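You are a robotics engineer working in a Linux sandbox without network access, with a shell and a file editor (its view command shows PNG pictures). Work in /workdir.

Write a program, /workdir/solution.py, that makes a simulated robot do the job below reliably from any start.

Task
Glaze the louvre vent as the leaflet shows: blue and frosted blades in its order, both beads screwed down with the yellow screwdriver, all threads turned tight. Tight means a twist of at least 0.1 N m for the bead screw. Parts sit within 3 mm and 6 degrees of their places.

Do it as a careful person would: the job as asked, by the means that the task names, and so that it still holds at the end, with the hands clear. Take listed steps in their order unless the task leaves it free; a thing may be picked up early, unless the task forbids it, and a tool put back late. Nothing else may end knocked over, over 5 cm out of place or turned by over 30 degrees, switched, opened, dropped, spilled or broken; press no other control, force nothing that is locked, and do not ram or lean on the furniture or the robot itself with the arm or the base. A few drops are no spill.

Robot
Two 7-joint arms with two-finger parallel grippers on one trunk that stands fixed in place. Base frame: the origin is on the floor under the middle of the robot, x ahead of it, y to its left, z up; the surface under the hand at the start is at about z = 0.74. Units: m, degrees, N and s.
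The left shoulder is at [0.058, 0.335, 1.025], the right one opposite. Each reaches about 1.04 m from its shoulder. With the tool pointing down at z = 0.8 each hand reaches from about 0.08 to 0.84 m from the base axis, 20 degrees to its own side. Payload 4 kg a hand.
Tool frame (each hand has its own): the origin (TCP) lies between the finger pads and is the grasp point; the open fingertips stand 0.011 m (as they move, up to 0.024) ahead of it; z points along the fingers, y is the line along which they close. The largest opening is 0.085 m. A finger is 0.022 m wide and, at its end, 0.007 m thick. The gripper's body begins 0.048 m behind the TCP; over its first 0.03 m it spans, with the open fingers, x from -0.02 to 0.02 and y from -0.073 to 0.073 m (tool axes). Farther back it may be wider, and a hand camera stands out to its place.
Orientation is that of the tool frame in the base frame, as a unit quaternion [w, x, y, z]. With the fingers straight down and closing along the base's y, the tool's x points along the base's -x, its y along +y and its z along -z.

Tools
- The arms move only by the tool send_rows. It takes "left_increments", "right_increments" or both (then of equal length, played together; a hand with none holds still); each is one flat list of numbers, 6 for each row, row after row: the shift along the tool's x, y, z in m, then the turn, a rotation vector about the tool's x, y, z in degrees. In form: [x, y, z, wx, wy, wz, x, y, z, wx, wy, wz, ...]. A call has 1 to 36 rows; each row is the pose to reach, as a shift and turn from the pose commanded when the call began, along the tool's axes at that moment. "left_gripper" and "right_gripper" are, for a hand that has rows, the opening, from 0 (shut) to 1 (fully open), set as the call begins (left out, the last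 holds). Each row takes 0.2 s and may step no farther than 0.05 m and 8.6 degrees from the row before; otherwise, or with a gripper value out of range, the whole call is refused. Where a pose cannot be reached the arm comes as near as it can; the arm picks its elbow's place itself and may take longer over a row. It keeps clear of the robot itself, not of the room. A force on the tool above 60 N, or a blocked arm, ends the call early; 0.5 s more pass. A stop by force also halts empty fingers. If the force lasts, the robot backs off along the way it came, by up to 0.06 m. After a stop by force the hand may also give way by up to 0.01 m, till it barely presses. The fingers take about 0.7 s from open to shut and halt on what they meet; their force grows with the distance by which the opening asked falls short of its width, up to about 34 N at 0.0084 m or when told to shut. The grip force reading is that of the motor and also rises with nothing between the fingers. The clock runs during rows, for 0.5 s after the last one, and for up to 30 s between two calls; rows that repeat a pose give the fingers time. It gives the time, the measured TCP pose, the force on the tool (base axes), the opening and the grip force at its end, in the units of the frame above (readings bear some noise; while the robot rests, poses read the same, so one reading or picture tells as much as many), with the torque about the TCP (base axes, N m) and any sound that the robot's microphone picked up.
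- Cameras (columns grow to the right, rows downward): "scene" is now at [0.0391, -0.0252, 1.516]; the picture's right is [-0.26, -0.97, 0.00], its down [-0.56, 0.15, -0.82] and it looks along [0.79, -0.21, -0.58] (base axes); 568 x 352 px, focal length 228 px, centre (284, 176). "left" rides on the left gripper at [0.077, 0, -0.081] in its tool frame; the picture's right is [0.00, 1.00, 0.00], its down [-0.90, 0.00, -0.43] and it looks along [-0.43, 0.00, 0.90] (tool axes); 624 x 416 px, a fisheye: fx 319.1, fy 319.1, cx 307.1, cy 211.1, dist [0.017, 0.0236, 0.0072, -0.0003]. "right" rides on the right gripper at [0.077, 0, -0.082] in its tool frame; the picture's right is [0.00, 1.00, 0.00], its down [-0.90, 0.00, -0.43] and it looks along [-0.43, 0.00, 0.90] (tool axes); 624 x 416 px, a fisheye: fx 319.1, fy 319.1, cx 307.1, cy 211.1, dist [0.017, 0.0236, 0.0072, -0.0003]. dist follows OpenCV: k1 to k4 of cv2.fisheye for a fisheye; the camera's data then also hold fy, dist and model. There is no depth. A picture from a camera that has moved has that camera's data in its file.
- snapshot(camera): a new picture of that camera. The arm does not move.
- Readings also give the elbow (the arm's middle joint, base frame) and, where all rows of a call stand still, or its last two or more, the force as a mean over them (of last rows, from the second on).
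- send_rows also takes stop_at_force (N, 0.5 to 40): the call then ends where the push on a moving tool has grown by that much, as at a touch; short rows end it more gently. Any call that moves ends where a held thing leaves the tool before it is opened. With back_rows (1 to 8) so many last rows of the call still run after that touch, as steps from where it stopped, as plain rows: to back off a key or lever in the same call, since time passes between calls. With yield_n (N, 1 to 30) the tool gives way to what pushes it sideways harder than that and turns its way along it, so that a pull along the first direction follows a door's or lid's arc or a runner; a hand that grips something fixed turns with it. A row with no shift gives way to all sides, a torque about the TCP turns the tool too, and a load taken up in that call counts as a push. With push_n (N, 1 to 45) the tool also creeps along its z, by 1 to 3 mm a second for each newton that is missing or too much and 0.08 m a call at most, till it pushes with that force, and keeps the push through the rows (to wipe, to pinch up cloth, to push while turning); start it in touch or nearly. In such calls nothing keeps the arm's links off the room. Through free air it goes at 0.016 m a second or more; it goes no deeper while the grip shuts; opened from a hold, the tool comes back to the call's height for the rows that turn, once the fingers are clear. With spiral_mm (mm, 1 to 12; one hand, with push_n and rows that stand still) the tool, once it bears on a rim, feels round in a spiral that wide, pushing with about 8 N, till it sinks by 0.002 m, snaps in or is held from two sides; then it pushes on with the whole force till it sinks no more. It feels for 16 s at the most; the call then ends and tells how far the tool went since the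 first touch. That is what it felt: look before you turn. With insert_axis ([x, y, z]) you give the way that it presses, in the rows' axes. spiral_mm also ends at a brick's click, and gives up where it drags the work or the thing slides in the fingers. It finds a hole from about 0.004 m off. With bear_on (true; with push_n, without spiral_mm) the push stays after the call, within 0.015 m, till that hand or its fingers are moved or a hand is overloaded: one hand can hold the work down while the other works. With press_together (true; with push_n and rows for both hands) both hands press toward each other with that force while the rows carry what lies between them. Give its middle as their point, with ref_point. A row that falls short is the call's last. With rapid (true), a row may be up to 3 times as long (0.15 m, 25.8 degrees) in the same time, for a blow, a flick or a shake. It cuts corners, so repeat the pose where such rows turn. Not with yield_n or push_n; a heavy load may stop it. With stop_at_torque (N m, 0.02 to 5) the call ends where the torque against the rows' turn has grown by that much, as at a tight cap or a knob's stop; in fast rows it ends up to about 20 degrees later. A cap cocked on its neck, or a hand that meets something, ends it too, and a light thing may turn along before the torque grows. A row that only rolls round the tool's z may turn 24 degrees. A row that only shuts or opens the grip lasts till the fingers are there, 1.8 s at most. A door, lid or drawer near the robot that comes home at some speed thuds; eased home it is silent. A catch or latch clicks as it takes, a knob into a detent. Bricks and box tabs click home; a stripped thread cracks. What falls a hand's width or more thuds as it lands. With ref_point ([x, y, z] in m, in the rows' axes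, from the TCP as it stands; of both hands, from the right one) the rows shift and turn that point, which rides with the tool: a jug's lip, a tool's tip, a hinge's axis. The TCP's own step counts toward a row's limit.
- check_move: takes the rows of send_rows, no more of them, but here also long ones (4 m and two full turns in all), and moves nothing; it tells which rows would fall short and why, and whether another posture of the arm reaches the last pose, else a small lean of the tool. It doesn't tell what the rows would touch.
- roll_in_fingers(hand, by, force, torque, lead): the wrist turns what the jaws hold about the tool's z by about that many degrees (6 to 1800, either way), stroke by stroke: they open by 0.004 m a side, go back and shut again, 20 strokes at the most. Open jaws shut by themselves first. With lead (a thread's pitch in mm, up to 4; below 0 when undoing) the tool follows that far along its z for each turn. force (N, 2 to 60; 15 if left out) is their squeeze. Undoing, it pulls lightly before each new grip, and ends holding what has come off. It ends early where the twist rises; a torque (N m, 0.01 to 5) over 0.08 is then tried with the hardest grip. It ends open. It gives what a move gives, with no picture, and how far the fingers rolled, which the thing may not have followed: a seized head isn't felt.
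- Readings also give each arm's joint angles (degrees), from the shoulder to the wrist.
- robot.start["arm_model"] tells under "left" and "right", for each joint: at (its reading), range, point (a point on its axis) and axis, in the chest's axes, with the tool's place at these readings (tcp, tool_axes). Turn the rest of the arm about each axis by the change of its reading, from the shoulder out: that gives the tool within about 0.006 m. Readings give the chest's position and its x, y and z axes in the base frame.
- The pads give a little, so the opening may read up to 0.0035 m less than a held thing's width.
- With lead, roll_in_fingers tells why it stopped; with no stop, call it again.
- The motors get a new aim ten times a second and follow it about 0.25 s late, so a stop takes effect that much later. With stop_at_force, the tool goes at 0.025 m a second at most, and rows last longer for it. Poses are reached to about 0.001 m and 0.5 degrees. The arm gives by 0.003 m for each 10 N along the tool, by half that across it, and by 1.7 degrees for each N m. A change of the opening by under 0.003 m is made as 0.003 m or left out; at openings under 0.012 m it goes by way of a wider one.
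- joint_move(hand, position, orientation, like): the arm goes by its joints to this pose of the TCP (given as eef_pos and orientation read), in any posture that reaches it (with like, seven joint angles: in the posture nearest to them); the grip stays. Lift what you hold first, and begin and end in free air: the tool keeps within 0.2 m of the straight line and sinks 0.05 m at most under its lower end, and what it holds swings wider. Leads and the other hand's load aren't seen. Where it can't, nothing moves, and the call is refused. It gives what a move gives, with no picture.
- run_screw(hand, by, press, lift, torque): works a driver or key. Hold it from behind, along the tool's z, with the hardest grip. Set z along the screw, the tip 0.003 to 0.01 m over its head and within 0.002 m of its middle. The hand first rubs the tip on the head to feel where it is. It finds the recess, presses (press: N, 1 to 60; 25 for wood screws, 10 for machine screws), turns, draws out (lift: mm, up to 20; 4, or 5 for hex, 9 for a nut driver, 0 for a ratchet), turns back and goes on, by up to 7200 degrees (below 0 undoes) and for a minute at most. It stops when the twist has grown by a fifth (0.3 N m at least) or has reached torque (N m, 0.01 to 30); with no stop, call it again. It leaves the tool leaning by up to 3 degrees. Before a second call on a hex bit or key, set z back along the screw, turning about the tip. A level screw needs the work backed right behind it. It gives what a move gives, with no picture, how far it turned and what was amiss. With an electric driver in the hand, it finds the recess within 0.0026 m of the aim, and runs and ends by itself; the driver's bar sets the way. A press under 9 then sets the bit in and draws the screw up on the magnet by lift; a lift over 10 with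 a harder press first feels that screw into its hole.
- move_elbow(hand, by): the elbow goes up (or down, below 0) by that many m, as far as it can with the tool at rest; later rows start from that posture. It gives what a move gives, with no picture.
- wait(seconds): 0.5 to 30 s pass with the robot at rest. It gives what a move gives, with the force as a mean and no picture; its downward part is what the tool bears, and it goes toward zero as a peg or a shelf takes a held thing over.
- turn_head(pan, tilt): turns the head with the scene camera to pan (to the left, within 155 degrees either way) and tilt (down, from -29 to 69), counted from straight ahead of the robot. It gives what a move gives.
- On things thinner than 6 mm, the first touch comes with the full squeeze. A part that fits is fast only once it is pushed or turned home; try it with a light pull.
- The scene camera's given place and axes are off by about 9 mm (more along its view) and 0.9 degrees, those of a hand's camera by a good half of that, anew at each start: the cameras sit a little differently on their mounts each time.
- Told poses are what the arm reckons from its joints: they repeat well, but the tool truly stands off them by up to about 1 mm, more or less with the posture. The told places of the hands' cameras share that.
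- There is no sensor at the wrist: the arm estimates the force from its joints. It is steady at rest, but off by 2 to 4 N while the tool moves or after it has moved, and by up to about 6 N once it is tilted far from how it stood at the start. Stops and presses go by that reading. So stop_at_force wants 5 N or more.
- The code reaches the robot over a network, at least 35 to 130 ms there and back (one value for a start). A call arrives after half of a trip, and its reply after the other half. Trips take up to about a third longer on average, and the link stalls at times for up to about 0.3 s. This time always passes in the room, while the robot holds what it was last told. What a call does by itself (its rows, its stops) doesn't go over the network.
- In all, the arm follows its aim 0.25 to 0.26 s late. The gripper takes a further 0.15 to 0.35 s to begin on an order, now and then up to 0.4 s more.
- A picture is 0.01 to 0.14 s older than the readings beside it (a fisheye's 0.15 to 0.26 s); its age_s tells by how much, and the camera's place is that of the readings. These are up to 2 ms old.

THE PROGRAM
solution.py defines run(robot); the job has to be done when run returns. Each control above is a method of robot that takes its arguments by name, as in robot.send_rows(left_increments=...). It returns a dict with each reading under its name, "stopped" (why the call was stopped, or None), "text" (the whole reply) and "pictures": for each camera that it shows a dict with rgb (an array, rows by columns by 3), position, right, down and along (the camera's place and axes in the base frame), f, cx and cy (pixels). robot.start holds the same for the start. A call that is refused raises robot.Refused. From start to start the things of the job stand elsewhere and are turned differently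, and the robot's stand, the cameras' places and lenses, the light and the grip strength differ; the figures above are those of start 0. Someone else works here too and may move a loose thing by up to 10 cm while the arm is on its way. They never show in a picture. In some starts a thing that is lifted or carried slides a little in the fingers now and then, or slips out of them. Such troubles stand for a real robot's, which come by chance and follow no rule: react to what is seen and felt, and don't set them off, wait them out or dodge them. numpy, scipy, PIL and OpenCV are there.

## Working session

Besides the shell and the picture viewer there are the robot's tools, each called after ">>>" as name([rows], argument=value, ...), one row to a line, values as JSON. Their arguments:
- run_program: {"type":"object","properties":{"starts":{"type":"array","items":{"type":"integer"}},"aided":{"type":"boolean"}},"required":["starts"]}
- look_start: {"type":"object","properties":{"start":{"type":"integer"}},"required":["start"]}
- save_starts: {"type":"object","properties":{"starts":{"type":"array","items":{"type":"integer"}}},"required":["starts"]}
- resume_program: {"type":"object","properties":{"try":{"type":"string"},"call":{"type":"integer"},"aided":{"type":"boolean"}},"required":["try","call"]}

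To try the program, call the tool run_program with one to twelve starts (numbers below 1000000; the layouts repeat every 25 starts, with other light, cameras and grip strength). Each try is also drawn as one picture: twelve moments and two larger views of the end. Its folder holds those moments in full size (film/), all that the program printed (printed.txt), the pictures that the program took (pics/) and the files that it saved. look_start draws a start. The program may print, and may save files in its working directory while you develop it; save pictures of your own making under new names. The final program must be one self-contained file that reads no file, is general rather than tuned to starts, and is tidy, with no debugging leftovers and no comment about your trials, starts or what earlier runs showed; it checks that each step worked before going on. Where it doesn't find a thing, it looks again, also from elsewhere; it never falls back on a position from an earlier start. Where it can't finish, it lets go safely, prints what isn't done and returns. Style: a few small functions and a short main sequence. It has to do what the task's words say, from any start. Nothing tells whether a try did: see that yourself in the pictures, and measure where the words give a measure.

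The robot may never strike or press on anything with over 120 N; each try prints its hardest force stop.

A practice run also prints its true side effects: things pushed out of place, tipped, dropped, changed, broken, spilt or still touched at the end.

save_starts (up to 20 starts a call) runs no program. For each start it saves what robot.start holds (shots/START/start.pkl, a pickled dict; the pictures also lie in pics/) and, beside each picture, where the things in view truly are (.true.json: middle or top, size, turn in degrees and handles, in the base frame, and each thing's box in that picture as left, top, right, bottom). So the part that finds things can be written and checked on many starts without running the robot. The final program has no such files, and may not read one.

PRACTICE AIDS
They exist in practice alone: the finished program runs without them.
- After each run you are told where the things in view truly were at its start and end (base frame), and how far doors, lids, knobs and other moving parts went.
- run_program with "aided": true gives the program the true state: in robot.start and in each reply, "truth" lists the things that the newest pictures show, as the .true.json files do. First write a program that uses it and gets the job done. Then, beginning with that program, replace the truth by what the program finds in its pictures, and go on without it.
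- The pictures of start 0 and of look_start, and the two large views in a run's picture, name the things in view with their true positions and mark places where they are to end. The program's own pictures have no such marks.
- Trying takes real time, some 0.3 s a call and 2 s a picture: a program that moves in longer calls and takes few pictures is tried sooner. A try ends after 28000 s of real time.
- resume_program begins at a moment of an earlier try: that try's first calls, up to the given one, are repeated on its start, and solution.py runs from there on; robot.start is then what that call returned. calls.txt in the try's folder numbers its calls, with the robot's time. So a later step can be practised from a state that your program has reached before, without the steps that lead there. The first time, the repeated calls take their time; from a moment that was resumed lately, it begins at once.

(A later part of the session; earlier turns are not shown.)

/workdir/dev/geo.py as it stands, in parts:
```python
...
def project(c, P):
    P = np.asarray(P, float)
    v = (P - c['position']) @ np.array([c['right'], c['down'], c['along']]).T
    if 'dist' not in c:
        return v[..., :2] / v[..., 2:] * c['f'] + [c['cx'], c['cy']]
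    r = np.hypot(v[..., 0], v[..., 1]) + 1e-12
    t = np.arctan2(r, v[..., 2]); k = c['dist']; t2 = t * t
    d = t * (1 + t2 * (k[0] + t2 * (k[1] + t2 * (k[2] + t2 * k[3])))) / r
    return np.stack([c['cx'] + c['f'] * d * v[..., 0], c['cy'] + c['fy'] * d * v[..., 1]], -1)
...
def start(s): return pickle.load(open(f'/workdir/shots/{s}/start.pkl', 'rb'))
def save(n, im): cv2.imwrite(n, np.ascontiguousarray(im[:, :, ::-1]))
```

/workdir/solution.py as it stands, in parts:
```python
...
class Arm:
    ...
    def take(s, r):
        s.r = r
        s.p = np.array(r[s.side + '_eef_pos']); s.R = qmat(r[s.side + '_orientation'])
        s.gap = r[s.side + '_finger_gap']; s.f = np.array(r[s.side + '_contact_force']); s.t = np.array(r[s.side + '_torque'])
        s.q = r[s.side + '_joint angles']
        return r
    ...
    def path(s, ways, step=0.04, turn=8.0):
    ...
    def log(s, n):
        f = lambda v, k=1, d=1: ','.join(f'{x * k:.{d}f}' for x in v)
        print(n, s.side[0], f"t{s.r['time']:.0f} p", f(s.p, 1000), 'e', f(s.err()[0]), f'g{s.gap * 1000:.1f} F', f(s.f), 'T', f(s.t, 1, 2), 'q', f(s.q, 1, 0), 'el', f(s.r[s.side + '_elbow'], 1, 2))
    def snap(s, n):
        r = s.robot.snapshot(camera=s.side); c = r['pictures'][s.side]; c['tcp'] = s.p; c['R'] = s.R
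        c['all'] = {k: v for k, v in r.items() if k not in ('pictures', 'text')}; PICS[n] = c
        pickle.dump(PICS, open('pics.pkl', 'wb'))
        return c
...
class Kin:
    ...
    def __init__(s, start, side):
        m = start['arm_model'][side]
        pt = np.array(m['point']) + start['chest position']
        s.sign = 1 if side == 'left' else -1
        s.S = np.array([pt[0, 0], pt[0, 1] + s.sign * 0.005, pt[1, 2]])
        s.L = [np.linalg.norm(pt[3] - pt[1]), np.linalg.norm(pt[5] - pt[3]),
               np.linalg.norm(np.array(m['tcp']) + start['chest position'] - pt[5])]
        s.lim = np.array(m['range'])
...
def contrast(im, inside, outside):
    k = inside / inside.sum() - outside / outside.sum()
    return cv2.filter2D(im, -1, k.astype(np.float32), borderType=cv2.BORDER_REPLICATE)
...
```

View /workdir/pics/b.png

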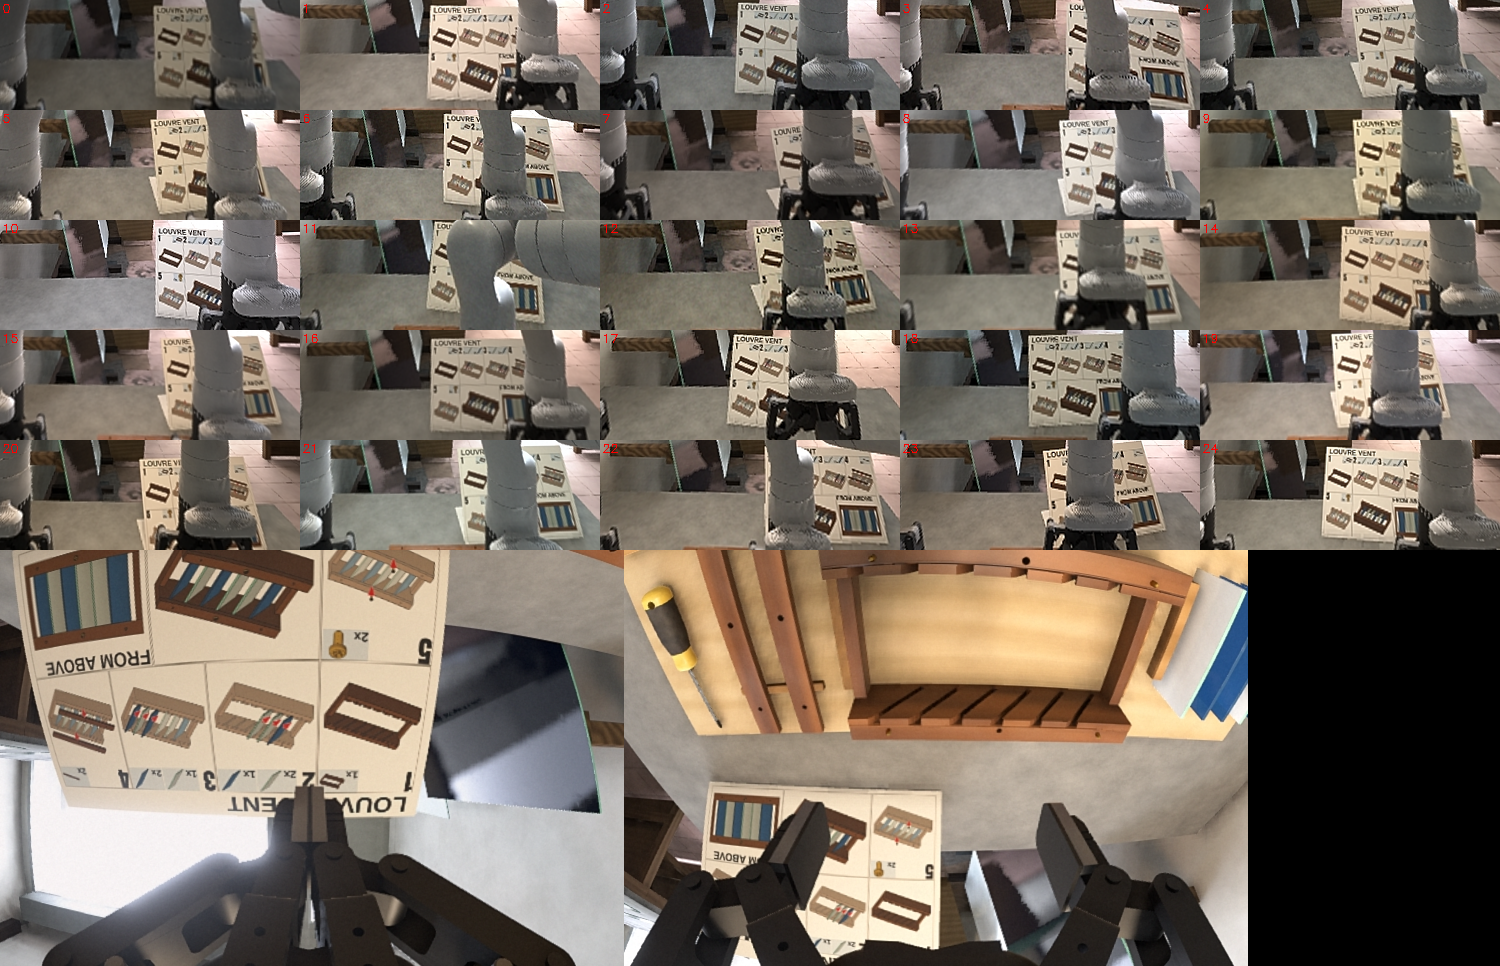

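```bash
mkdir -p /workdir/src; cd /workdir; cat > src/a_base.py <<'E'
"""Glazes the louvre vent: six blades in the leaflet's order, two beads and two screws.

Poses are 4 x 4 matrices, in m and degrees. The job's own axes sit at the middle of the louvre
frame, on top of its stiles: x away from the robot, y to its left, z up.
"""
import itertools

import cv2
import numpy as np
from numpy.linalg import inv, norm
from scipy.optimize import least_squares
from scipy.spatial.transform import Rotation

X, Y, Z = np.eye(3)
DOWN = np.diag([1.0, -1.0, -1.0, 1.0])  # fingers down, camera on the far side
OPEN = 0.085
FINGER_END = 0.0245  # from the TCP, with the jaws nearly shut

# The kit, in the job's axes.
BOARD_TOP, TABLE_TOP = -0.064, -0.079
STILE = 0.082  # x of each stile's middle line, with its screw hole and pins
BEAD_THICKNESS = 0.010
SCREW_LENGTH = 0.018


class Trouble(Exception):
    """A step that could not be done."""


# ---------------------------------------------------------------- poses

def shift(x=0.0, y=0.0, z=0.0):
    pose = np.eye(4)
    pose[:3, 3] = x, y, z
    return pose


def spin(rotvec):
    pose = np.eye(4)
    pose[:3, :3] = Rotation.from_rotvec(rotvec, degrees=True).as_matrix()
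    return pose


def turn(axis, degrees):
    return spin(axis * degrees)


def place(pose):
    return pose[:3, 3]


def rotvec(pose):
    return Rotation.from_matrix(pose[:3, :3]).as_rotvec(degrees=True)


def heading(pose):
    return np.degrees(np.arctan2(pose[1, 0], pose[0, 0]))


def carry(pose, points):
    return np.asarray(points, float) @ pose[:3, :3].T + place(pose)


def raised(pose, height):
    return shift(z=height) @ pose


def slanted(pitch):
    """Fingers down, then tipped forward by pitch."""
    return turn(Y, -pitch) @ DOWN


def gaze(distance, yaw=0.0, roll=0.0, lean=0.0, dip=8.0):
    """The tool pose from which its camera sees the origin, dip degrees above the picture's middle."""
    camera = turn(Z, yaw) @ turn(X, roll) @ slanted(lean) @ shift(z=-distance) @ turn(Y, -dip)
    return camera @ turn(Y, 25.5) @ shift(-0.077, 0, 0.082)


def between(start, goal, step, swing):
    """Evenly spaced poses after start, up to goal."""
    way, twist = place(goal) - place(start), rotvec(inv(start) @ goal)
    count = int(max(norm(way) / step, norm(twist) / swing)) + 1
    return [shift(*way * k / count) @ start @ spin(twist * k / count) for k in range(1, count + 1)]


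# ---------------------------------------------------------------- arms

class Arm:
    def __init__(self, robot, side):
        self.robot, self.side = robot, side
        self.sign = 1 if side == "left" else -1
        self.mount = np.eye(4)  # the camera's true pose in the axes of its told one
        model = robot.start["arm_model"][side]
        joints = np.array(model["point"])
        self.shoulder = joints[1] + robot.start["chest position"]
        self.links = norm(np.diff([*joints[1::2], model["tcp"]], axis=0), axis=1)
        self.limits = np.array(model["range"])
        self.read(robot.start)
        self.aim = self.pose

    def read(self, reply):
        get = lambda name: np.array(reply[f"{self.side}_{name}"])
        w, *xyz = get("orientation")
        self.pose = shift(*get("eef_pos"))
        self.pose[:3, :3] = Rotation.from_quat([*xyz, w]).as_matrix()
        self.gap, self.torque, self.joints = float(get("finger_gap")), get("torque"), get("joint angles")
        return reply

    def send(self, poses, grip=None, **options):
        """Plays the poses on from the last aim. Returns whether the call was stopped early."""
        if grip is not None:
            options[f"{self.side}_gripper"] = grip / OPEN
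        for first in range(0, len(poses), 36):
            steps = [inv(self.aim) @ pose for pose in poses[first:first + 36]]
            options[f"{self.side}_increments"] = [float(v) for s in steps for v in (*place(s), *rotvec(s))]
            stopped = self.read(self.robot.send_rows(**options))["stopped"]
            self.aim = self.pose if stopped else self.aim @ steps[-1]
            if stopped:
                return True
        return False

    def glide(self, *goals, step=0.045, grip=None, rest=0, **options):
        poses = [self.aim]
        for goal in goals:
            poses += between(poses[-1], goal, step, 8.4)
        return self.send(poses[1:] + poses[-1:] * rest, grip, **options)

    def go(self, *goals, **options):
        """Moves through free air, and makes sure of arriving."""
        for _ in range(3):
            self.aim = self.pose
            self.glide(*goals, **options)
            miss = inv(self.pose) @ goals[-1]
            if norm(place(miss)) < 0.005 and norm(rotvec(miss)) < 2.5:
                return
            goals = goals[-1:]
        raise Trouble(f"the {self.side} hand cannot reach its place")

    def grip(self, width):
        self.send([self.aim], width)
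        return self.gap

    def look(self):
        return View(self.robot.snapshot(camera=self.side)["pictures"][self.side], self.mount)

    def look_from(self, *goals, **options):
        self.go(*goals, rest=1, **options)
        return self.look()

    def span(self, pose):
        """The distance from shoulder to wrist with the tool at pose."""
        return norm(carry(pose, [0, 0, -self.links[2]]) - self.shoulder)

    def posture(self, pose, swivel):
        """Joint angles for a pose, with the elbow swung outward from the top by swivel."""
        upper, fore, hand = self.links
        wrist, span = carry(pose, [0, 0, -hand]) - self.shoulder, self.span(pose)
        along = wrist / span
        up = Z - along * along[2]
        up = carry(turn(along, -self.sign * swivel), up / norm(up))
        reach = (upper ** 2 - fore ** 2 + span ** 2) / (2 * span)
        elbow = reach * along + np.sqrt(upper ** 2 - reach ** 2) * up
        first, second = elbow / upper, (wrist - elbow) / fore
        hinge = np.cross(first, second) / norm(np.cross(first, second))
        axes = [np.column_stack([np.cross(hinge, link), hinge, link]) for link in (first, second)]
        euler = lambda matrix: Rotation.from_matrix(matrix).as_euler("ZYZ", degrees=True)
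        angles = np.r_[euler(axes[0]), np.degrees(np.arccos(first @ second)),
                       euler(axes[1].T @ pose[:3, :3] * [-1, -1, 1])]
        return (angles * [-self.sign, 1, self.sign, 1, self.sign, 1, self.sign] + 180) % 360 - 180

    def settle(self, pose, swivel):
        """Takes up a plain posture, whatever twist the arm was in."""
        x, y, z, w = Rotation.from_matrix(pose[:3, :3]).as_quat().tolist()
        self.read(self.robot.joint_move(hand=self.side, position=place(pose).tolist(), orientation=[w, x, y, z],
                                        like=self.posture(pose, swivel).tolist()))
        self.aim = self.pose

    def lift_elbow(self):
        self.read(self.robot.move_elbow(hand=self.side, by=0.3))
        self.aim = self.pose


E
cat > src/b_see.py <<'E'
# ---------------------------------------------------------------- seeing

class View:
    """One fisheye picture. Colours are logarithms, so that differences do not depend on the light."""

    def __init__(self, picture, mount):
        self.told = shift(*picture["position"])
        self.told[:3, :3] = Rotation.from_matrix(
            np.array([picture["right"], picture["down"], picture["along"]]).T).as_matrix()
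        self.pose = self.told @ mount
        self.focus = np.array([picture["f"], picture["fy"]])
        self.centre = np.array([picture["cx"], picture["cy"]])
        self.lens = [*picture["dist"][::-1], 1.0]
        self.image = np.log(cv2.GaussianBlur(picture["rgb"].astype(np.float32), (0, 0), 0.6) + 10)

    def project(self, points):
        local = carry(inv(self.pose), points)
        radius = np.hypot(local[..., :1], local[..., 1:2]) + 1e-12
        angle = np.arctan2(radius, local[..., 2:])
        return self.centre + self.focus * local[..., :2] / radius * angle * np.polyval(self.lens, angle ** 2)

    def colour(self, points):
        """The colours at a two-dimensional array of points; NaN outside the picture."""
        pixels = self.project(points).astype(np.float32)
        return cv2.remap(self.image, pixels, None, cv2.INTER_LINEAR, borderValue=(np.nan,) * 3)

    def flatten(self, pose, xs, ys):
        """The picture laid on the x-y plane of pose."""
        x, y = np.meshgrid(xs, ys)
        return self.colour(carry(pose, np.stack([x, y, 0 * x], axis=-1)))


def redness(colour):
    return colour[..., 0] - colour[..., 1]


def blueness(colour):
    return colour[..., 2] - colour[..., 0]


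def yellowness(colour):
    return 2 * colour[..., 1] - colour[..., 0] - colour[..., 2]


def line(start, end, outward, pitch=0.005):
    """Outline samples (point, outward normal, room on the inner side) along a straight edge."""
    count = int(norm(np.subtract(end, start)) / pitch) + 1
    return [[*np.add(start, np.subtract(end, start) * (k + 0.5) / count), *outward, 0.014] for k in range(count)]


def ring(x, y, radius=0.0027):
    angles = np.linspace(0, 2 * np.pi, 12, endpoint=False)
    return [[x + radius * c, y + radius * s, 0, c, s, 0, radius] for c, s in zip(np.cos(angles), np.sin(angles))]


def rectangle(x0, x1, y0, y1):
    return (line((x0, y0, 0), (x0, y1, 0), -X) + line((x1, y0, 0), (x1, y1, 0), X)
            + line((x0, y0, 0), (x1, y0, 0), -Y, 0.002) + line((x0, y1, 0), (x1, y1, 0), Y, 0.002))


def any_edge(inside, outside):
    return np.tanh(norm(inside - outside, axis=-1) / 0.5)


def red_edge(inside, outside):
    return 0.5 * any_edge(inside, outside) + np.tanh((redness(inside) - redness(outside)) / 0.25)


def fit(view, pose, outline, spans, contrast=any_edge, coarse=0.002, fine=0.00015):
    """Slides an outline along x, y and z and turns it about z, by up to spans, till the picture shows
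    the most contrast across it. Returns the pose and that contrast."""
    outline, spans = np.array(outline), np.array(spans, float)
    points, normals, room = outline[:, :3], outline[:, 3:6], outline[:, 6:]
    pixel = norm(carry(pose, points.mean(axis=0)) - place(view.pose)) / view.focus[0]
    scale = np.array([1, 1, 2, np.degrees(1 / norm(points, axis=1).max())])
    step = coarse
    while True:
        counts = np.ceil(spans / scale / step)
        *shifts, turns = [np.linspace(-s, s, 2 * int(n) + 1) for s, n in zip(spans, counts)]
        offsets = np.array(list(itertools.product(*shifts))) @ pose[:3, :3].T
        width = max(step, 1.2 * pixel)
        sides = points - normals * np.minimum(width, room), points + normals * width
        scores = np.array([np.nan_to_num(contrast(*[view.colour(carry(pose @ turn(Z, t), side) + offsets[:, None])
                                                    for side in sides])).mean(axis=1) for t in turns])
        which, where = np.unravel_index(np.argmax(scores), scores.shape)
        pose = shift(*offsets[where]) @ pose @ turn(Z, turns[which])
        if step <= fine:
            return pose, scores.max()
        spans, step = np.minimum(spans, scale * step * 0.99), step / 3


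STILES = rectangle(-0.096, -0.068, -0.15, 0.15) + rectangle(0.068, 0.096, -0.15, 0.15)
FRAME = STILES + 2 * (ring(-STILE, 0) + ring(STILE, 0))


def frame_marks():
    """The frame's screw holes and stile ends, each with its outline about it."""
    for x in (-STILE, STILE):
        yield (x, 0, 0), ring(0, 0)
        for end in (-1, 1):
            sides = [line((s * 0.014, 0, 0), (s * 0.014, -end * 0.02, 0), s * X, 0.002) for s in (-1, 1)]
            yield (x, end * 0.15, 0), sides[0] + sides[1] + line((-0.013, 0, 0), (0.013, 0, 0), end * Y, 0.0015)


def find_frame(arm):
    for y, lean in ((-0.15, 22), (0.0, 25), (-0.35, 15)):
        below = shift(0.72, y, 0.74 - TABLE_TOP)
        view = arm.look_from(below @ gaze(0.38, lean=lean), grip=OPEN)
        frame, _ = fit(view, below, STILES[::3], (0.2, 0.35, 0, 20), red_edge, coarse=0.011, fine=0.004)
        frame, score = fit(view, frame, FRAME, (0.008, 0.008, 0.016, 2), red_edge)
        note("frame", score, place(frame), heading(frame))
        if score > 0.3:
            return frame
    raise Trouble("the frame is nowhere in sight")


def calibrate(arm, frame):
    """Finds how the hand's camera sits on its mount, and the frame's pose, from several sides."""
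    sights = ((0.27, 0, 15, 15), (0.25, -20, 50, 12), (0.25, 55, 10, 25), (0.23, 45, -15, 30), (0.27, 5, 10, 48))
    views = [arm.look_from(frame @ gaze(distance, -arm.sign * yaw, -arm.sign * roll, lean), grip=OPEN)
             for distance, yaw, roll, lean in sights]
    unpack = lambda v: (shift(*v[:3] / 1000) @ spin(v[3:6]), frame @ shift(*v[6:9] / 1000) @ turn(Z, v[9]))
    doubt = np.array([6, 6, 6, 0.7, 0.7, 0.7, 20, 20, 20, 2])

    def errors(values):
        mount, pose = unpack(values)
        for view in views:
            view.pose = view.told @ mount
        misses = [view.project(carry(pose, mark)) - pixel for view, mark, pixel in seen]
        return np.r_[np.ravel(misses) / 0.7, values / doubt, (pose[2, 3] + TABLE_TOP - 0.74) / 0.002]

    values = np.zeros(10)
    for span in (0.012, 0.003):
        seen = []
        for view in views:
            pose, _ = fit(view, unpack(values)[1], FRAME, (span, span, span, 1), red_edge)
            for mark, outline in frame_marks():
                spot, score = fit(view, pose @ shift(*mark), outline, (0.003, 0.003, 0, 0), coarse=0.001)
                if score > 0.3:
                    seen.append((view, mark, view.project(place(spot))))
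        values = least_squares(errors, values, loss="cauchy").x
        miss = np.median(np.abs(errors(values)[:-11]))
    note("calibrate", arm.side, len(seen), miss, values, place(unpack(values)[1]), heading(unpack(values)[1]))
    if len(seen) < 12 or miss > 2:
        raise Trouble(f"the {arm.side} camera does not see the frame clearly")
    arm.mount, frame = unpack(values)
    return frame


def panel_order(image):
    """Which blades are blue, left to right, in the leaflet's view from above; None if it is not there."""
    image = np.nan_to_num(image)
    blue, brown = blueness(image) > 0.25, redness(image) > 0.3
    mask = cv2.morphologyEx((blue | brown).astype(np.uint8), cv2.MORPH_CLOSE, np.ones((3, 3)))
    for contour in cv2.findContours(mask, cv2.RETR_LIST, cv2.CHAIN_APPROX_SIMPLE)[0]:
        hull = cv2.convexHull(contour)[:, 0]
        corners = np.float32([hull[np.argmax(hull @ way)] for way in ((-1, -1), (1, -1), (1, 1), (-1, 1))])
        if not 2000 < cv2.contourArea(corners) < 30000:
            continue
        warp = cv2.getPerspectiveTransform(corners, np.float32([(0, 0), (100, 0), (100, 50), (0, 50)]))
        panel = cv2.warpPerspective(np.float32(np.dstack([blue, brown])), warp, (100, 50))
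        stripes = np.array([panel[14:36, x - 3:x + 4].mean(axis=(0, 1)) for x in (13, 28, 43, 57, 72, 87)])
        order = stripes[:, 0] > 0.5
        rails = min(panel[2:5, 10:90, 1].mean(), panel[45:48, 10:90, 1].mean())
        if rails > 0.7 and np.abs(stripes[:, 0] - order).max() < 0.25 and stripes[:, 1].max() < 0.2 and order.sum() == 3:
            return order.tolist()


def read_leaflet(arm, frame):
    for y, yaw in ((-0.25, 0), (-0.15, -25), (-0.15, 20), (-0.3, -20), (0.0, 30)):
        sheet = frame @ shift(-0.03, y, 0) @ turn(Z, yaw) @ shift(0.36, 0, 0.02)
        view = arm.look_from(sheet @ gaze(0.40, lean=55, dip=10), grip=OPEN)
        upright = sheet @ turn(Y, 15) @ turn(Z, -90) @ turn(X, -90)
        order = panel_order(view.flatten(upright, np.arange(-0.35, 0.35, 0.001), np.arange(-0.2, 0.15, 0.001)))
        note("leaflet", order)
        if order:
            return order
    raise Trouble("the leaflet cannot be read")


E
cat > src/dev_wrap.py <<'E'


# ---- development wrapper
import pickle, os, glob, time as _time
np.set_printoptions(precision=4, suppress=True, linewidth=220)
_LOG = open('notes.txt', 'w')
_STATE = {'t': 0}
def note(*a):
    print(f"[{_STATE['t']:.0f}|{_STATE.get('n', 0)}]", *[round(float(x), 4) if isinstance(x, (float, np.floating)) else x for x in a], file=_LOG, flush=True)
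class Recorder:
    """Records replies; with REPLAY = (folder, calls) it first replays that many of an earlier try."""
    def __init__(s, robot):
        s._r, s.Refused, s.n, s.old, s.out = robot, robot.Refused, 0, [], open('record.pkl', 'wb')
        if REPLAY:
            f = open(f'/workdir/runs/{REPLAY[0]}/record.pkl', 'rb')
            s.old = [pickle.load(f) for _ in range(REPLAY[1] + 1)]
        s.start = s._keep('start', {}, s._unpack(s.old[0][2]) if s.old else robot.start)
    def _unpack(s, r):
        if isinstance(r, str): return r
        return {**r, 'pictures': {k: {**c, 'rgb': cv2.imdecode(c['rgb'], 1)} for k, c in (r.get('pictures') or {}).items()}}
    def _keep(s, name, kw, r):
        small = r if isinstance(r, str) else {**r, 'pictures': {k: {**c, 'rgb': cv2.imencode('.png', c['rgb'])[1]} for k, c in (r.get('pictures') or {}).items()}}
        pickle.dump((name, kw, small), s.out); s.out.flush()
        if isinstance(r, str):
            note('REFUSED', name, r[:200]); raise s.Refused(r)
        _STATE['t'] = r.get('time', _STATE['t']); _STATE['n'] = s.n
        odd = [(k, str(r[k])[:160]) for k in r if not any(w in k for w in ('_', 'joint', 'chest', 'head pan', 'time', 'text', 'pictures', 'taken', 'truth', 'stopped'))]
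        if odd: note('EXTRA', odd)
        if r.get('stopped'): note('STOP', r['stopped'][:110])
        return r
    def __getattr__(s, name):
        def call(**kw):
            s.n += 1
            if s.n < len(s.old):
                assert s.old[s.n][0] == name, (s.n, s.old[s.n][0], name)
                return s._keep(name, s.old[s.n][1], s._unpack(s.old[s.n][2]))
            try: r = getattr(s._r, name)(**kw)
            except s.Refused as e: r = str(e)
            return s._keep(name, kw, r)
        return call
_run = run
def run(robot):
    t = _time.time(); note('wall', _time.strftime('%H:%M:%S'))
    try: _run(Recorder(robot))
    finally: note('end', 'wall', _time.strftime('%H:%M:%S'), 'cpu', _time.process_time())
E
cat > src/t_survey.py <<'E'
def run(robot):
    left, right = Arm(robot, "left"), Arm(robot, "right")
    left.settle(shift(0.56, 0.2, 1.04) @ slanted(30), -35); note(left.joints)
    right.settle(shift(0.56, -0.22, 1.06) @ slanted(35), 30); note(right.joints)
    frame = find_frame(right)
    frame = calibrate(right, frame)
    read_leaflet(right, frame)
    right.look_from(frame @ shift(-0.06, -0.31, BOARD_TOP) @ gaze(0.3, lean=5))
    right.look_from(frame @ shift(-0.15, -0.33, BOARD_TOP) @ gaze(0.2, lean=0))
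    right.go(frame @ shift(-0.15, -0.3, 0.2) @ slanted(30))
    calibrate(left, frame)
    left.look_from(frame @ shift(-0.025, 0.3, 0) @ gaze(0.25, lean=0))
    note(left.joints, right.joints)
E
cat > build.sh <<'E'
#!/bin/bash
# usage: build.sh "REPLAY value" parts...
r=$1; shift; cd /workdir/src; { cat "$@"; echo "REPLAY = $r"; cat dev_wrap.py; } > ../solution.py; python -m py_compile ../solution.py
E
chmod +x build.sh; ./build.sh None a_base.py b_see.py t_survey.py
cat > dev/lib.py <<'E'
import sys, pickle, json, time; sys.path.insert(0,'/workdir/dev')
from geo import truth, board, start, save
import glob, os
for f in sorted(glob.glob('/workdir/src/[a-e]_*.py')): exec(compile(open(f).read(), f, 'exec'))
np.set_printoptions(precision=4, suppress=True, linewidth=220)
def note(*a): print(*[round(float(x), 4) if isinstance(x, (float, np.floating)) else x for x in a])
def show(im): return np.clip(np.exp(np.nan_to_num(im)) - 10, 0, 255).astype(np.uint8)
def record(run):
    f = open(glob.glob(f'/workdir/runs/{run}*/record.pkl')[0], 'rb'); out = []
    while True:
        try: n, kw, r = pickle.load(f)
        except EOFError: return out
        if not isinstance(r, str):
            for c in (r.get('pictures') or {}).values(): c['rgb'] = cv2.imdecode(c['rgb'], 1)
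        out.append((n, kw, r))
class Done(BaseException): pass
class Replay:
    Refused = RuntimeError
    def __init__(s, run): s.rec = record(run); s.n = 0; s.start = s.rec[0][2]
    def __getattr__(s, name):
        def call(**kw):
            s.n += 1
            if s.n >= len(s.rec) or s.rec[s.n][0] != name: raise Done((s.n, name))
            if isinstance(s.rec[s.n][2], str): raise RuntimeError(s.rec[s.n][2])
            return s.rec[s.n][2]
        return call
def tile(ims, n, name='/workdir/pics/b.png'):
    h = max(i.shape[0] for i in ims); w = max(i.shape[1] for i in ims)
    ims = [np.pad(i, ((0, h - i.shape[0]), (0, w - i.shape[1]), (0, 0))) for i in ims]
    while len(ims) % n: ims.append(ims[0] * 0)
    save(name, np.vstack([np.hstack(ims[i:i + n]) for i in range(0, len(ims), n)]))
E
cat > dev/v5.py <<'E'
exec(open('/workdir/dev/lib.py').read())
class Rb: pass
for side in ('left','right'):
    r=Rb(); r.start=start(0); a=Arm(r,side); print(a.shoulder,a.links)
    print(a.posture(shift(0.5951,0.2296,1.0048)@slanted(25),-35) if side=='left' else a.posture(shift(0.62,-0.27,1.005)@slanted(25),30))
P=pickle.load(open('runs/004_start0/pics.pkl','rb'))
for k in ('leaf1','frame1','frame2','beads','rack'):
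    v=View(P[k],np.eye(4)); t=time.time()
    below=shift(0.72,-0.15,0.819)
    f,s=fit(v, below, STILES[::3], (0.2, 0.35, 0, 20), red_edge, coarse=0.011, fine=0.004); t1=time.time()
    g,s2=fit(v,f,FRAME,(0.008,0.008,0.016,2),red_edge)
    print(k,place(f),s,place(g),heading(g),s2,t1-t,time.time()-t1)
sheet=shift(1.05,-0.3,0.84); up=sheet @ turn(Y, 15) @ turn(Z, -90) @ turn(X, -90)
im=View(P['leaf1'],np.eye(4)).flatten(up, np.arange(-0.35, 0.35, 0.001), np.arange(-0.2, 0.15, 0.001)); print(panel_order(im)); tile([show(im)],1)
E
python dev/v5.py
```

```text
[0.0576 0.3349 1.0246] [0.4209 0.3145 0.3095]
[ 57.6894  31.964   67.0165  96.8495 -39.8156  48.3777  20.6768]
[ 0.0581 -0.3351  1.0246] [0.4208 0.3144 0.3095]
[-29.037   30.3742 -58.0501  93.8484  44.81    51.4005 -43.2575]
leaf1 [ 0.7127 -0.0443  0.819 ] 0.53906924 [ 0.7193 -0.0484  0.811 ] -0.0294038017711304 0.58221143 0.6845002174377441 0.8663303852081299
frame1 [ 0.7095 -0.037   0.819 ] 0.5136232 [ 0.7154 -0.0483  0.8095] -0.5912578458376732 0.48150328 0.6645252704620361 0.8084442615509033
frame2 [ 0.6989 -0.0625  0.819 ] 0.44958323 [ 0.6902 -0.054   0.8071] -0.2897128091155544 0.23944044 0.6964931488037109 0.8529224395751953
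beads [ 0.6196 -0.2588  0.819 ] 0.30069408 [ 0.6146 -0.2606  0.8128] 8.843796546274575 0.1459663 0.6455070972442627 0.7508037090301514
rack [0.7097 0.2019 0.819 ] 0.35332885 [0.714  0.2002 0.8116] 7.538543123343976 0.16465448 0.6115930080413818 0.8206443786621094
None
```

>>> run_program(starts=[1,4,6,11,13,22])

```text
start 1: the program ran to its end; ended at 72 s after 35 calls; force stops 0; side effects: none; picture: runs/017_start1/film.png
truly, at the start (base frame, m): blue blade middle [0.695, 0.296, 0.79], turned -90.0 degrees; frosted blade middle [0.695, 0.26, 0.79], turned -90.0 degrees; frosted blade middle [0.695, 0.368, 0.79], turned -90.0 degrees; blue blade middle [0.695, 0.332, 0.79], turned -90.0 degrees; frosted blade middle [0.695, 0.44, 0.79], turned -90.0 degrees; blue blade middle [0.695, 0.404, 0.79], turned -90.0 degrees; glazing bead middle [0.695, -0.165, 0.768], turned 0.0 degrees; glazing bead middle [0.695, -0.225, 0.768], turned 0.0 degrees; bead screw middle [0.517, -0.292, 0.744], turned -54.0 degrees; bead screw middle [0.564, -0.078, 0.764], turned 138.0 degrees; cross screwdriver middle [0.74, -0.31, 0.77], turned 0.0 degrees; louvre frame middle [0.72, 0.05, 0.79], turned -90.0 degrees; louvre job board middle [0.695, 0.05, 0.755], turned -90.0 degrees
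truly, at the end (base frame, m): blue blade middle [0.695, 0.296, 0.79], turned -90.0 degrees; frosted blade middle [0.695, 0.26, 0.79], turned -90.0 degrees; frosted blade middle [0.695, 0.368, 0.79], turned -90.0 degrees; blue blade middle [0.695, 0.332, 0.79], turned -90.0 degrees; frosted blade middle [0.695, 0.44, 0.79], turned -90.0 degrees; blue blade middle [0.695, 0.404, 0.79], turned -90.0 degrees; glazing bead middle [0.695, -0.165, 0.768], turned 0.0 degrees; glazing bead middle [0.695, -0.225, 0.768], turned 0.0 degrees; bead screw middle [0.517, -0.292, 0.744], turned -54.0 degrees; bead screw middle [0.564, -0.078, 0.764], turned 138.0 degrees; cross screwdriver middle [0.74, -0.31, 0.77], turned 0.0 degrees; louvre frame middle [0.72, 0.05, 0.79], turned -90.0 degrees; louvre job board middle [0.695, 0.05, 0.755], turned -90.0 degrees

start 4: the program ran to its end; ended at 76 s after 39 calls; force stops 0; side effects: none; picture: runs/017_start4/film.png
truly, at the start (base frame, m): blue blade middle [0.695, 0.096, 0.79], turned -90.0 degrees; frosted blade middle [0.695, 0.06, 0.79], turned -90.0 degrees; frosted blade middle [0.695, 0.168, 0.79], turned -90.0 degrees; blue blade middle [0.695, 0.132, 0.79], turned -90.0 degrees; frosted blade middle [0.695, 0.24, 0.79], turned -90.0 degrees; blue blade middle [0.695, 0.204, 0.79], turned -90.0 degrees; glazing bead middle [0.695, -0.365, 0.768], turned 0.0 degrees; glazing bead middle [0.695, -0.425, 0.768], turned 0.0 degrees; bead screw middle [0.66, -0.549, 0.764], turned 44.0 degrees; bead screw middle [0.61, -0.508, 0.764], turned 106.0 degrees; louvre frame middle [0.72, -0.15, 0.79], turned -90.0 degrees; louvre job board middle [0.695, -0.15, 0.755], turned -90.0 degrees
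truly, at the end (base frame, m): blue blade middle [0.695, 0.096, 0.79], turned -90.0 degrees; frosted blade middle [0.695, 0.06, 0.79], turned -90.0 degrees; frosted blade middle [0.695, 0.168, 0.79], turned -90.0 degrees; blue blade middle [0.695, 0.132, 0.79], turned -90.0 degrees; frosted blade middle [0.695, 0.24, 0.79], turned -90.0 degrees; blue blade middle [0.695, 0.204, 0.79], turned -90.0 degrees; glazing bead middle [0.695, -0.365, 0.768], turned 0.0 degrees; glazing bead middle [0.695, -0.425, 0.768], turned 0.0 degrees; bead screw middle [0.66, -0.549, 0.764], turned 44.0 degrees; bead screw middle [0.61, -0.508, 0.764], turned 106.0 degrees; cross screwdriver middle [0.74, -0.51, 0.77], turned 0.0 degrees; louvre frame middle [0.72, -0.15, 0.79], turned -90.0 degrees; louvre job board middle [0.695, -0.15, 0.755], turned -90.0 degrees

start 6: the program ran to its end; ended at 69 s after 33 calls; force stops 0; side effects: none; picture: runs/017_start6/film.png
truly, at the start (base frame, m): blue blade middle [0.745, 0.146, 0.79], turned -90.0 degrees; frosted blade middle [0.745, 0.11, 0.79], turned -90.0 degrees; frosted blade middle [0.745, 0.218, 0.79], turned -90.0 degrees; blue blade middle [0.745, 0.182, 0.79], turned -90.0 degrees; frosted blade middle [0.745, 0.29, 0.79], turned -90.0 degrees; blue blade middle [0.745, 0.254, 0.79], turned -90.0 degrees; glazing bead middle [0.745, -0.315, 0.768], turned 0.0 degrees; glazing bead middle [0.745, -0.375, 0.768], turned 0.0 degrees; bead screw middle [0.573, -0.21, 0.749], turned 75.0 degrees; bead screw middle [0.571, -0.279, 0.744], turned 62.0 degrees; louvre frame middle [0.77, -0.1, 0.79], turned -90.0 degrees; louvre job board middle [0.745, -0.1, 0.755], turned -90.0 degrees
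truly, at the end (base frame, m): blue blade middle [0.745, 0.146, 0.79], turned -90.0 degrees; frosted blade middle [0.745, 0.11, 0.79], turned -90.0 degrees; frosted blade middle [0.745, 0.218, 0.79], turned -90.0 degrees; blue blade middle [0.745, 0.182, 0.79], turned -90.0 degrees; frosted blade middle [0.745, 0.29, 0.79], turned -90.0 degrees; blue blade middle [0.745, 0.254, 0.79], turned -90.0 degrees; glazing bead middle [0.745, -0.315, 0.768], turned 0.0 degrees; glazing bead middle [0.745, -0.375, 0.768], turned 0.0 degrees; bead screw middle [0.573, -0.21, 0.749], turned 75.0 degrees; bead screw middle [0.571, -0.279, 0.744], turned 62.0 degrees; cross screwdriver middle [0.79, -0.46, 0.77], turned 0.0 degrees; louvre frame middle [0.77, -0.1, 0.79], turned -90.0 degrees; louvre job board middle [0.745, -0.1, 0.755], turned -90.0 degrees

start 11: the program crashed; ended at 50 s after 24 calls; force stops 0; side effects: none; picture: runs/017_start11/film.png
truly, at the start (base frame, m): blue blade middle [0.745, 0.296, 0.79], turned -90.0 degrees; frosted blade middle [0.745, 0.26, 0.79], turned -90.0 degrees; frosted blade middle [0.745, 0.368, 0.79], turned -90.0 degrees; blue blade middle [0.745, 0.332, 0.79], turned -90.0 degrees; frosted blade middle [0.745, 0.44, 0.79], turned -90.0 degrees; blue blade middle [0.745, 0.404, 0.79], turned -90.0 degrees; glazing bead middle [0.745, -0.165, 0.768], turned 0.0 degrees; glazing bead middle [0.745, -0.225, 0.768], turned 0.0 degrees; bead screw middle [0.634, -0.016, 0.764], turned 79.0 degrees; bead screw middle [0.589, -0.259, 0.764], turned -14.0 degrees
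truly, at the end (base frame, m): blue blade middle [0.745, 0.296, 0.79], turned -90.0 degrees; frosted blade middle [0.745, 0.26, 0.79], turned -90.0 degrees; frosted blade middle [0.745, 0.368, 0.79], turned -90.0 degrees; blue blade middle [0.745, 0.332, 0.79], turned -90.0 degrees; frosted blade middle [0.745, 0.44, 0.79], turned -90.0 degrees; blue blade middle [0.745, 0.404, 0.79], turned -90.0 degrees; glazing bead middle [0.745, -0.165, 0.768], turned 0.0 degrees; glazing bead middle [0.745, -0.225, 0.768], turned 0.0 degrees; bead screw middle [0.634, -0.016, 0.764], turned 79.0 degrees; bead screw middle [0.589, -0.259, 0.764], turned -14.0 degrees; louvre frame middle [0.77, 0.05, 0.79], turned -90.0 degrees; louvre job board middle [0.745, 0.05, 0.755], turned -90.0 degrees; louvre leaflet middle [1.106, -0.103, 0.873], turned -98.0 degrees; cross screwdriver middle [0.79, -0.31, 0.77], turned 0.0 degrees
Traceback (most recent call last):
  File "solution.py", line 420, in run
    try: _run(Recorder(robot))
         ~~~~^^^^^^^^^^^^^^^^^
  File "solution.py", line 369, in run
    read_leaflet(right, frame)
    ~~~~~~~~~~~~^^^^^^^^^^^^^^
  File "solution.py", line 360, in read_leaflet
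    raise Trouble("the leaflet cannot be read")
<run_path>.Trouble: the leaflet cannot be read

start 13: the program crashed; ended at 49 s after 24 calls; force stops 0; side effects: none; picture: runs/017_start13/film.png
truly, at the start (base frame, m): blue blade middle [0.695, 0.246, 0.79], turned -90.0 degrees; frosted blade middle [0.695, 0.21, 0.79], turned -90.0 degrees; frosted blade middle [0.695, 0.318, 0.79], turned -90.0 degrees; blue blade middle [0.695, 0.282, 0.79], turned -90.0 degrees; frosted blade middle [0.695, 0.39, 0.79], turned -90.0 degrees; blue blade middle [0.695, 0.354, 0.79], turned -90.0 degrees; glazing bead middle [0.695, -0.215, 0.768], turned 0.0 degrees; glazing bead middle [0.695, -0.275, 0.768], turned 0.0 degrees; bead screw middle [0.679, -0.41, 0.764], turned 162.0 degrees; bead screw middle [0.519, -0.387, 0.744], turned 127.0 degrees; louvre frame middle [0.72, 0.0, 0.79], turned -90.0 degrees; louvre job board middle [0.695, 0.0, 0.755], turned -90.0 degrees
truly, at the end (base frame, m): blue blade middle [0.695, 0.246, 0.79], turned -90.0 degrees; frosted blade middle [0.695, 0.21, 0.79], turned -90.0 degrees; frosted blade middle [0.695, 0.318, 0.79], turned -90.0 degrees; blue blade middle [0.695, 0.282, 0.79], turned -90.0 degrees; frosted blade middle [0.695, 0.39, 0.79], turned -90.0 degrees; blue blade middle [0.695, 0.354, 0.79], turned -90.0 degrees; glazing bead middle [0.695, -0.215, 0.768], turned 0.0 degrees; glazing bead middle [0.695, -0.275, 0.768], turned 0.0 degrees; bead screw middle [0.679, -0.41, 0.764], turned 162.0 degrees; bead screw middle [0.519, -0.387, 0.744], turned 127.0 degrees; louvre frame middle [0.72, 0.0, 0.79], turned -90.0 degrees; louvre job board middle [0.695, 0.0, 0.755], turned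 -90.0 degrees
Traceback (most recent call last):
  File "solution.py", line 420, in run
    try: _run(Recorder(robot))
         ~~~~^^^^^^^^^^^^^^^^^
  File "solution.py", line 369, in run
    read_leaflet(right, frame)
    ~~~~~~~~~~~~^^^^^^^^^^^^^^
  File "solution.py", line 360, in read_leaflet
    raise Trouble("the leaflet cannot be read")
<run_path>.Trouble: the leaflet cannot be read

start 22: the program ran to its end; ended at 67 s after 35 calls; force stops 0; side effects: none; picture: runs/017_start22/film.png
truly, at the start (base frame, m): blue blade middle [0.695, 0.296, 0.79], turned -90.0 degrees; frosted blade middle [0.695, 0.26, 0.79], turned -90.0 degrees; frosted blade middle [0.695, 0.368, 0.79], turned -90.0 degrees; blue blade middle [0.695, 0.332, 0.79], turned -90.0 degrees; frosted blade middle [0.695, 0.44, 0.79], turned -90.0 degrees; blue blade middle [0.695, 0.404, 0.79], turned -90.0 degrees; glazing bead middle [0.695, -0.165, 0.768], turned 0.0 degrees; glazing bead middle [0.695, -0.225, 0.768], turned 0.0 degrees; bead screw middle [0.534, 0.019, 0.764], turned -156.0 degrees; bead screw middle [0.529, -0.382, 0.744], turned 168.0 degrees; louvre frame middle [0.72, 0.05, 0.79], turned -90.0 degrees; louvre job board middle [0.695, 0.05, 0.755], turned -90.0 degrees
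truly, at the end (base frame, m): blue blade middle [0.695, 0.296, 0.79], turned -90.0 degrees; frosted blade middle [0.695, 0.26, 0.79], turned -90.0 degrees; frosted blade middle [0.695, 0.368, 0.79], turned -90.0 degrees; blue blade middle [0.695, 0.332, 0.79], turned -90.0 degrees; frosted blade middle [0.695, 0.44, 0.79], turned -90.0 degrees; blue blade middle [0.695, 0.404, 0.79], turned -90.0 degrees; glazing bead middle [0.695, -0.165, 0.768], turned 0.0 degrees; glazing bead middle [0.695, -0.225, 0.768], turned 0.0 degrees; bead screw middle [0.534, 0.019, 0.764], turned -156.0 degrees; bead screw middle [0.529, -0.382, 0.744], turned 168.0 degrees; cross screwdriver middle [0.74, -0.31, 0.77], turned 0.0 degrees; louvre job board middle [0.695, 0.05, 0.755], turned -90.0 degrees; louvre frame middle [0.72, 0.05, 0.79], turned -90.0 degrees
```

```bash
cd /workdir; for d in $(ls -d runs/* | tail -6); do echo $d; cut -c1-230 $d/notes.txt; done
```

```text
runs/017_start1
[0|0] wall 00:00:47
[9|1] [ 76.9  24.   79.  104.5 -31.6  43.1  12.8]
[20|2] [-37.9  22.5 -75.8 105.   55.3  49.1 -61.2]
[21|4] frame 0.6235 [0.7128 0.0516 0.8187] 0.071
[35|14] calibrate right 29 0.498 [ 2.4614 -6.4627  0.0677 -0.0305 -0.1438  0.2984  7.8854 -2.5793 -0.0642 -0.3646] [0.7207 0.049  0.8186] -0.2936
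[43|16] leaflet None
[45|18] leaflet [True, False, False, True, False, True]
[61|33] calibrate left 29 0.4987 [ 2.7304 -0.6454 -3.5056 -0.3448 -0.1073  0.4653 -0.5215  0.462   0.1327 -0.0294] [0.7202 0.0495 0.8188] -0.323
[72|35] [ 23.3  33.9  43.2  85.6 -32.9  54.2  27.8] [-39.9  35.5 -82.6 104.5  64.8  58.3 -64.6]
[72|35] end wall 00:02:40 cpu 14.2237
runs/017_start11
[0|0] wall 00:00:47
[8|1] [ 77.6  23.9  79.2 104.8 -31.   42.3  12.2]
[19|2] [-37.7  22.6 -75.8 104.9  55.6  49.5 -61.7]
[20|4] frame 0.5872 [0.7679 0.0537 0.8178] 0.0237
[33|14] calibrate right 29 0.3289 [ 5.395  -1.7973 -2.4692  0.082  -0.0237  0.0614  2.3229 -5.3351  1.0464  0.0125] [0.7702 0.0483 0.8189] 0.0362
[41|16] leaflet None
[43|18] leaflet None
[45|20] leaflet None
[47|22] leaflet None
[50|24] leaflet None
[50|24] end wall 00:02:06 cpu 8.7306
runs/017_start13
[0|0] wall 00:01:21
[8|1] [ 77.1  23.8  78.8 104.6 -31.1  42.7  12.6]
[19|2] [-37.9  22.3 -75.4 105.3  55.4  48.7 -61.3]
[20|4] frame 0.6079 [0.7223 0.0022 0.8215] 0.4763
[33|14] calibrate right 29 0.32 [ 0.8387  3.6931 -1.8145 -0.383   0.0798  0.3566 -3.0812 -2.9409 -2.7643 -0.3474] [ 0.7193 -0.0007  0.8187] 0.1289
[41|16] leaflet None
[43|18] leaflet None
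[45|20] leaflet None
[46|22] leaflet None
[49|24] leaflet None
[49|24] end wall 00:02:39 cpu 8.4466
runs/017_start22
[0|0] wall 00:00:46
[7|1] [ 77.7  24.8  80.3 104.8 -32.8  43.   13.8]
[18|2] [-38.2  22.7 -76.1 105.1  55.5  49.2 -61.5]
[19|4] frame 0.6063 [0.7199 0.0513 0.8206] 0.3817
[31|14] calibrate right 29 0.3591 [ 1.712   2.6046  1.6356  0.193  -0.0875  0.0421  1.4272 -1.3159 -2.6026 -0.0433] [0.7213 0.05   0.818 ] 0.3384
[40|16] leaflet None
[42|18] leaflet [True, False, False, True, False, True]
[58|33] calibrate left 29 0.3733 [-5.5701 -1.0638  4.4771  0.0007  0.0177  0.1237 -1.2637 -0.8723  0.1621 -0.4716] [0.72   0.0491 0.8182] -0.1332
[67|35] [ -29.4   37.1  -46.6   84.2 -144.7  -54.2  155.1] [-40.4  38.1 -85.3 104.5  67.7  60.4 -65.3]
[67|35] end wall 00:02:42 cpu 14.576
runs/017_start4
[0|0] wall 00:00:46
[8|1] [ 76.8  23.6  78.2 104.5 -30.5  42.6  11.8]
[18|2] [-37.5  22.2 -75.1 105.1  55.1  48.8 -61.4]
[20|4] frame 0.577 [ 0.7185 -0.1479  0.8214] 0.071
[33|14] calibrate right 29 0.3866 [ 1.2591 -0.2236  2.3637  0.3892 -0.0314 -0.041   3.0662 -1.158  -1.2686  0.0636] [ 0.7216 -0.149   0.8201] 0.1346
[42|16] leaflet None
[44|18] leaflet None
[46|20] leaflet None
[48|22] leaflet [True, False, False, True, False, True]
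[66|37] calibrate left 29 0.5939 [-0.2532 -1.6162 -2.5857 -0.3393 -0.4931 -0.637  -1.6297 -2.0621 -2.2401  0.2383] [ 0.72   -0.1511  0.8179] 0.3729
[76|39] [   7.4   35.4  -21.9   76.9 -156.3  -55.1  145.1] [-34.7  15.1 -20.2 103.2  -5.5  34.2  20.4]
[76|39] end wall 00:02:55 cpu 14.8778
runs/017_start6
[0|0] wall 00:01:20
[8|1] [ 77.2  24.   78.9 104.6 -30.9  42.7  12. ]
[18|2] [-37.6  22.  -75.  105.3  55.1  48.6 -61.5]
[20|4] frame 0.6922 [ 0.7714 -0.098   0.8223] 0.1772
[33|14] calibrate right 29 0.5131 [-1.1193  3.3241  2.4997 -0.1461  0.3345 -0.082  -2.1824 -1.9413 -3.1671 -0.1236] [ 0.7692 -0.1     0.8191] 0.0536
[41|16] leaflet [True, False, False, True, False, True]
[60|31] calibrate left 29 0.4185 [-0.4004  4.2733  7.5444 -0.0326  0.0423  0.2792  0.5975 -0.4057 -1.2525 -0.0495] [ 0.7698 -0.1004  0.8178] 0.0042
[68|33] [  -2.8   42.   -33.2   68.1 -148.2  -61.   148.1] [-55.2  37.8 -75.1  96.7  55.2  49.8 -35.4]
[68|33] end wall 00:03:07 cpu 14.571
```

```bash
cd /workdir; cat > dev/v6.py <<'E'
exec(open('/workdir/dev/lib.py').read())
exec(open('/workdir/src/t_survey.py').read())
IM=[]; note=lambda *a:None
_p=panel_order
def panel_order(im): IM.append(im); return None
out={}
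for s in (1,4,6,11,13,22):
    IM.clear(); r=Replay(f'017_start{s}/')
    try: run(r)
    except (Done,Trouble) as e: pass
    out[s]=list(IM)
pickle.dump(out,open('/workdir/dev/leaf.pkl','wb'))
ims=[]
for s in (1,4,11,13):
    im=out[s][0]; m=np.dstack([redness(im)>0.3,0*im[...,0],blueness(im)>0.25]); ims+=[show(im),(np.nan_to_num(m)*255).astype(np.uint8)]
tile(ims,2)
E
python dev/v6.py
```

```text
Traceback (most recent call last):
  File "/workdir/dev/v6.py", line 8, in <module>
    IM.clear(); r=Replay(f'017_start{s}/')
                  ~~~~~~^^^^^^^^^^^^^^^^^^
  File "<string>", line 19, in __init__
  File "<string>", line 9, in record
IndexError: list index out of range
```

View /workdir/pics/b.png

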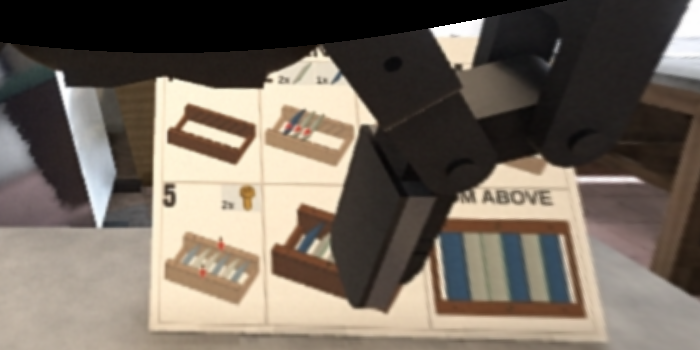

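```bash
cd /workdir; sed -i "s#glob.glob(f'/workdir/runs/{run}\*/record.pkl')\[0\]#f'/workdir/runs/{run}/record.pkl'#" dev/lib.py; python dev/v6.py
```

```text
(no output)
```

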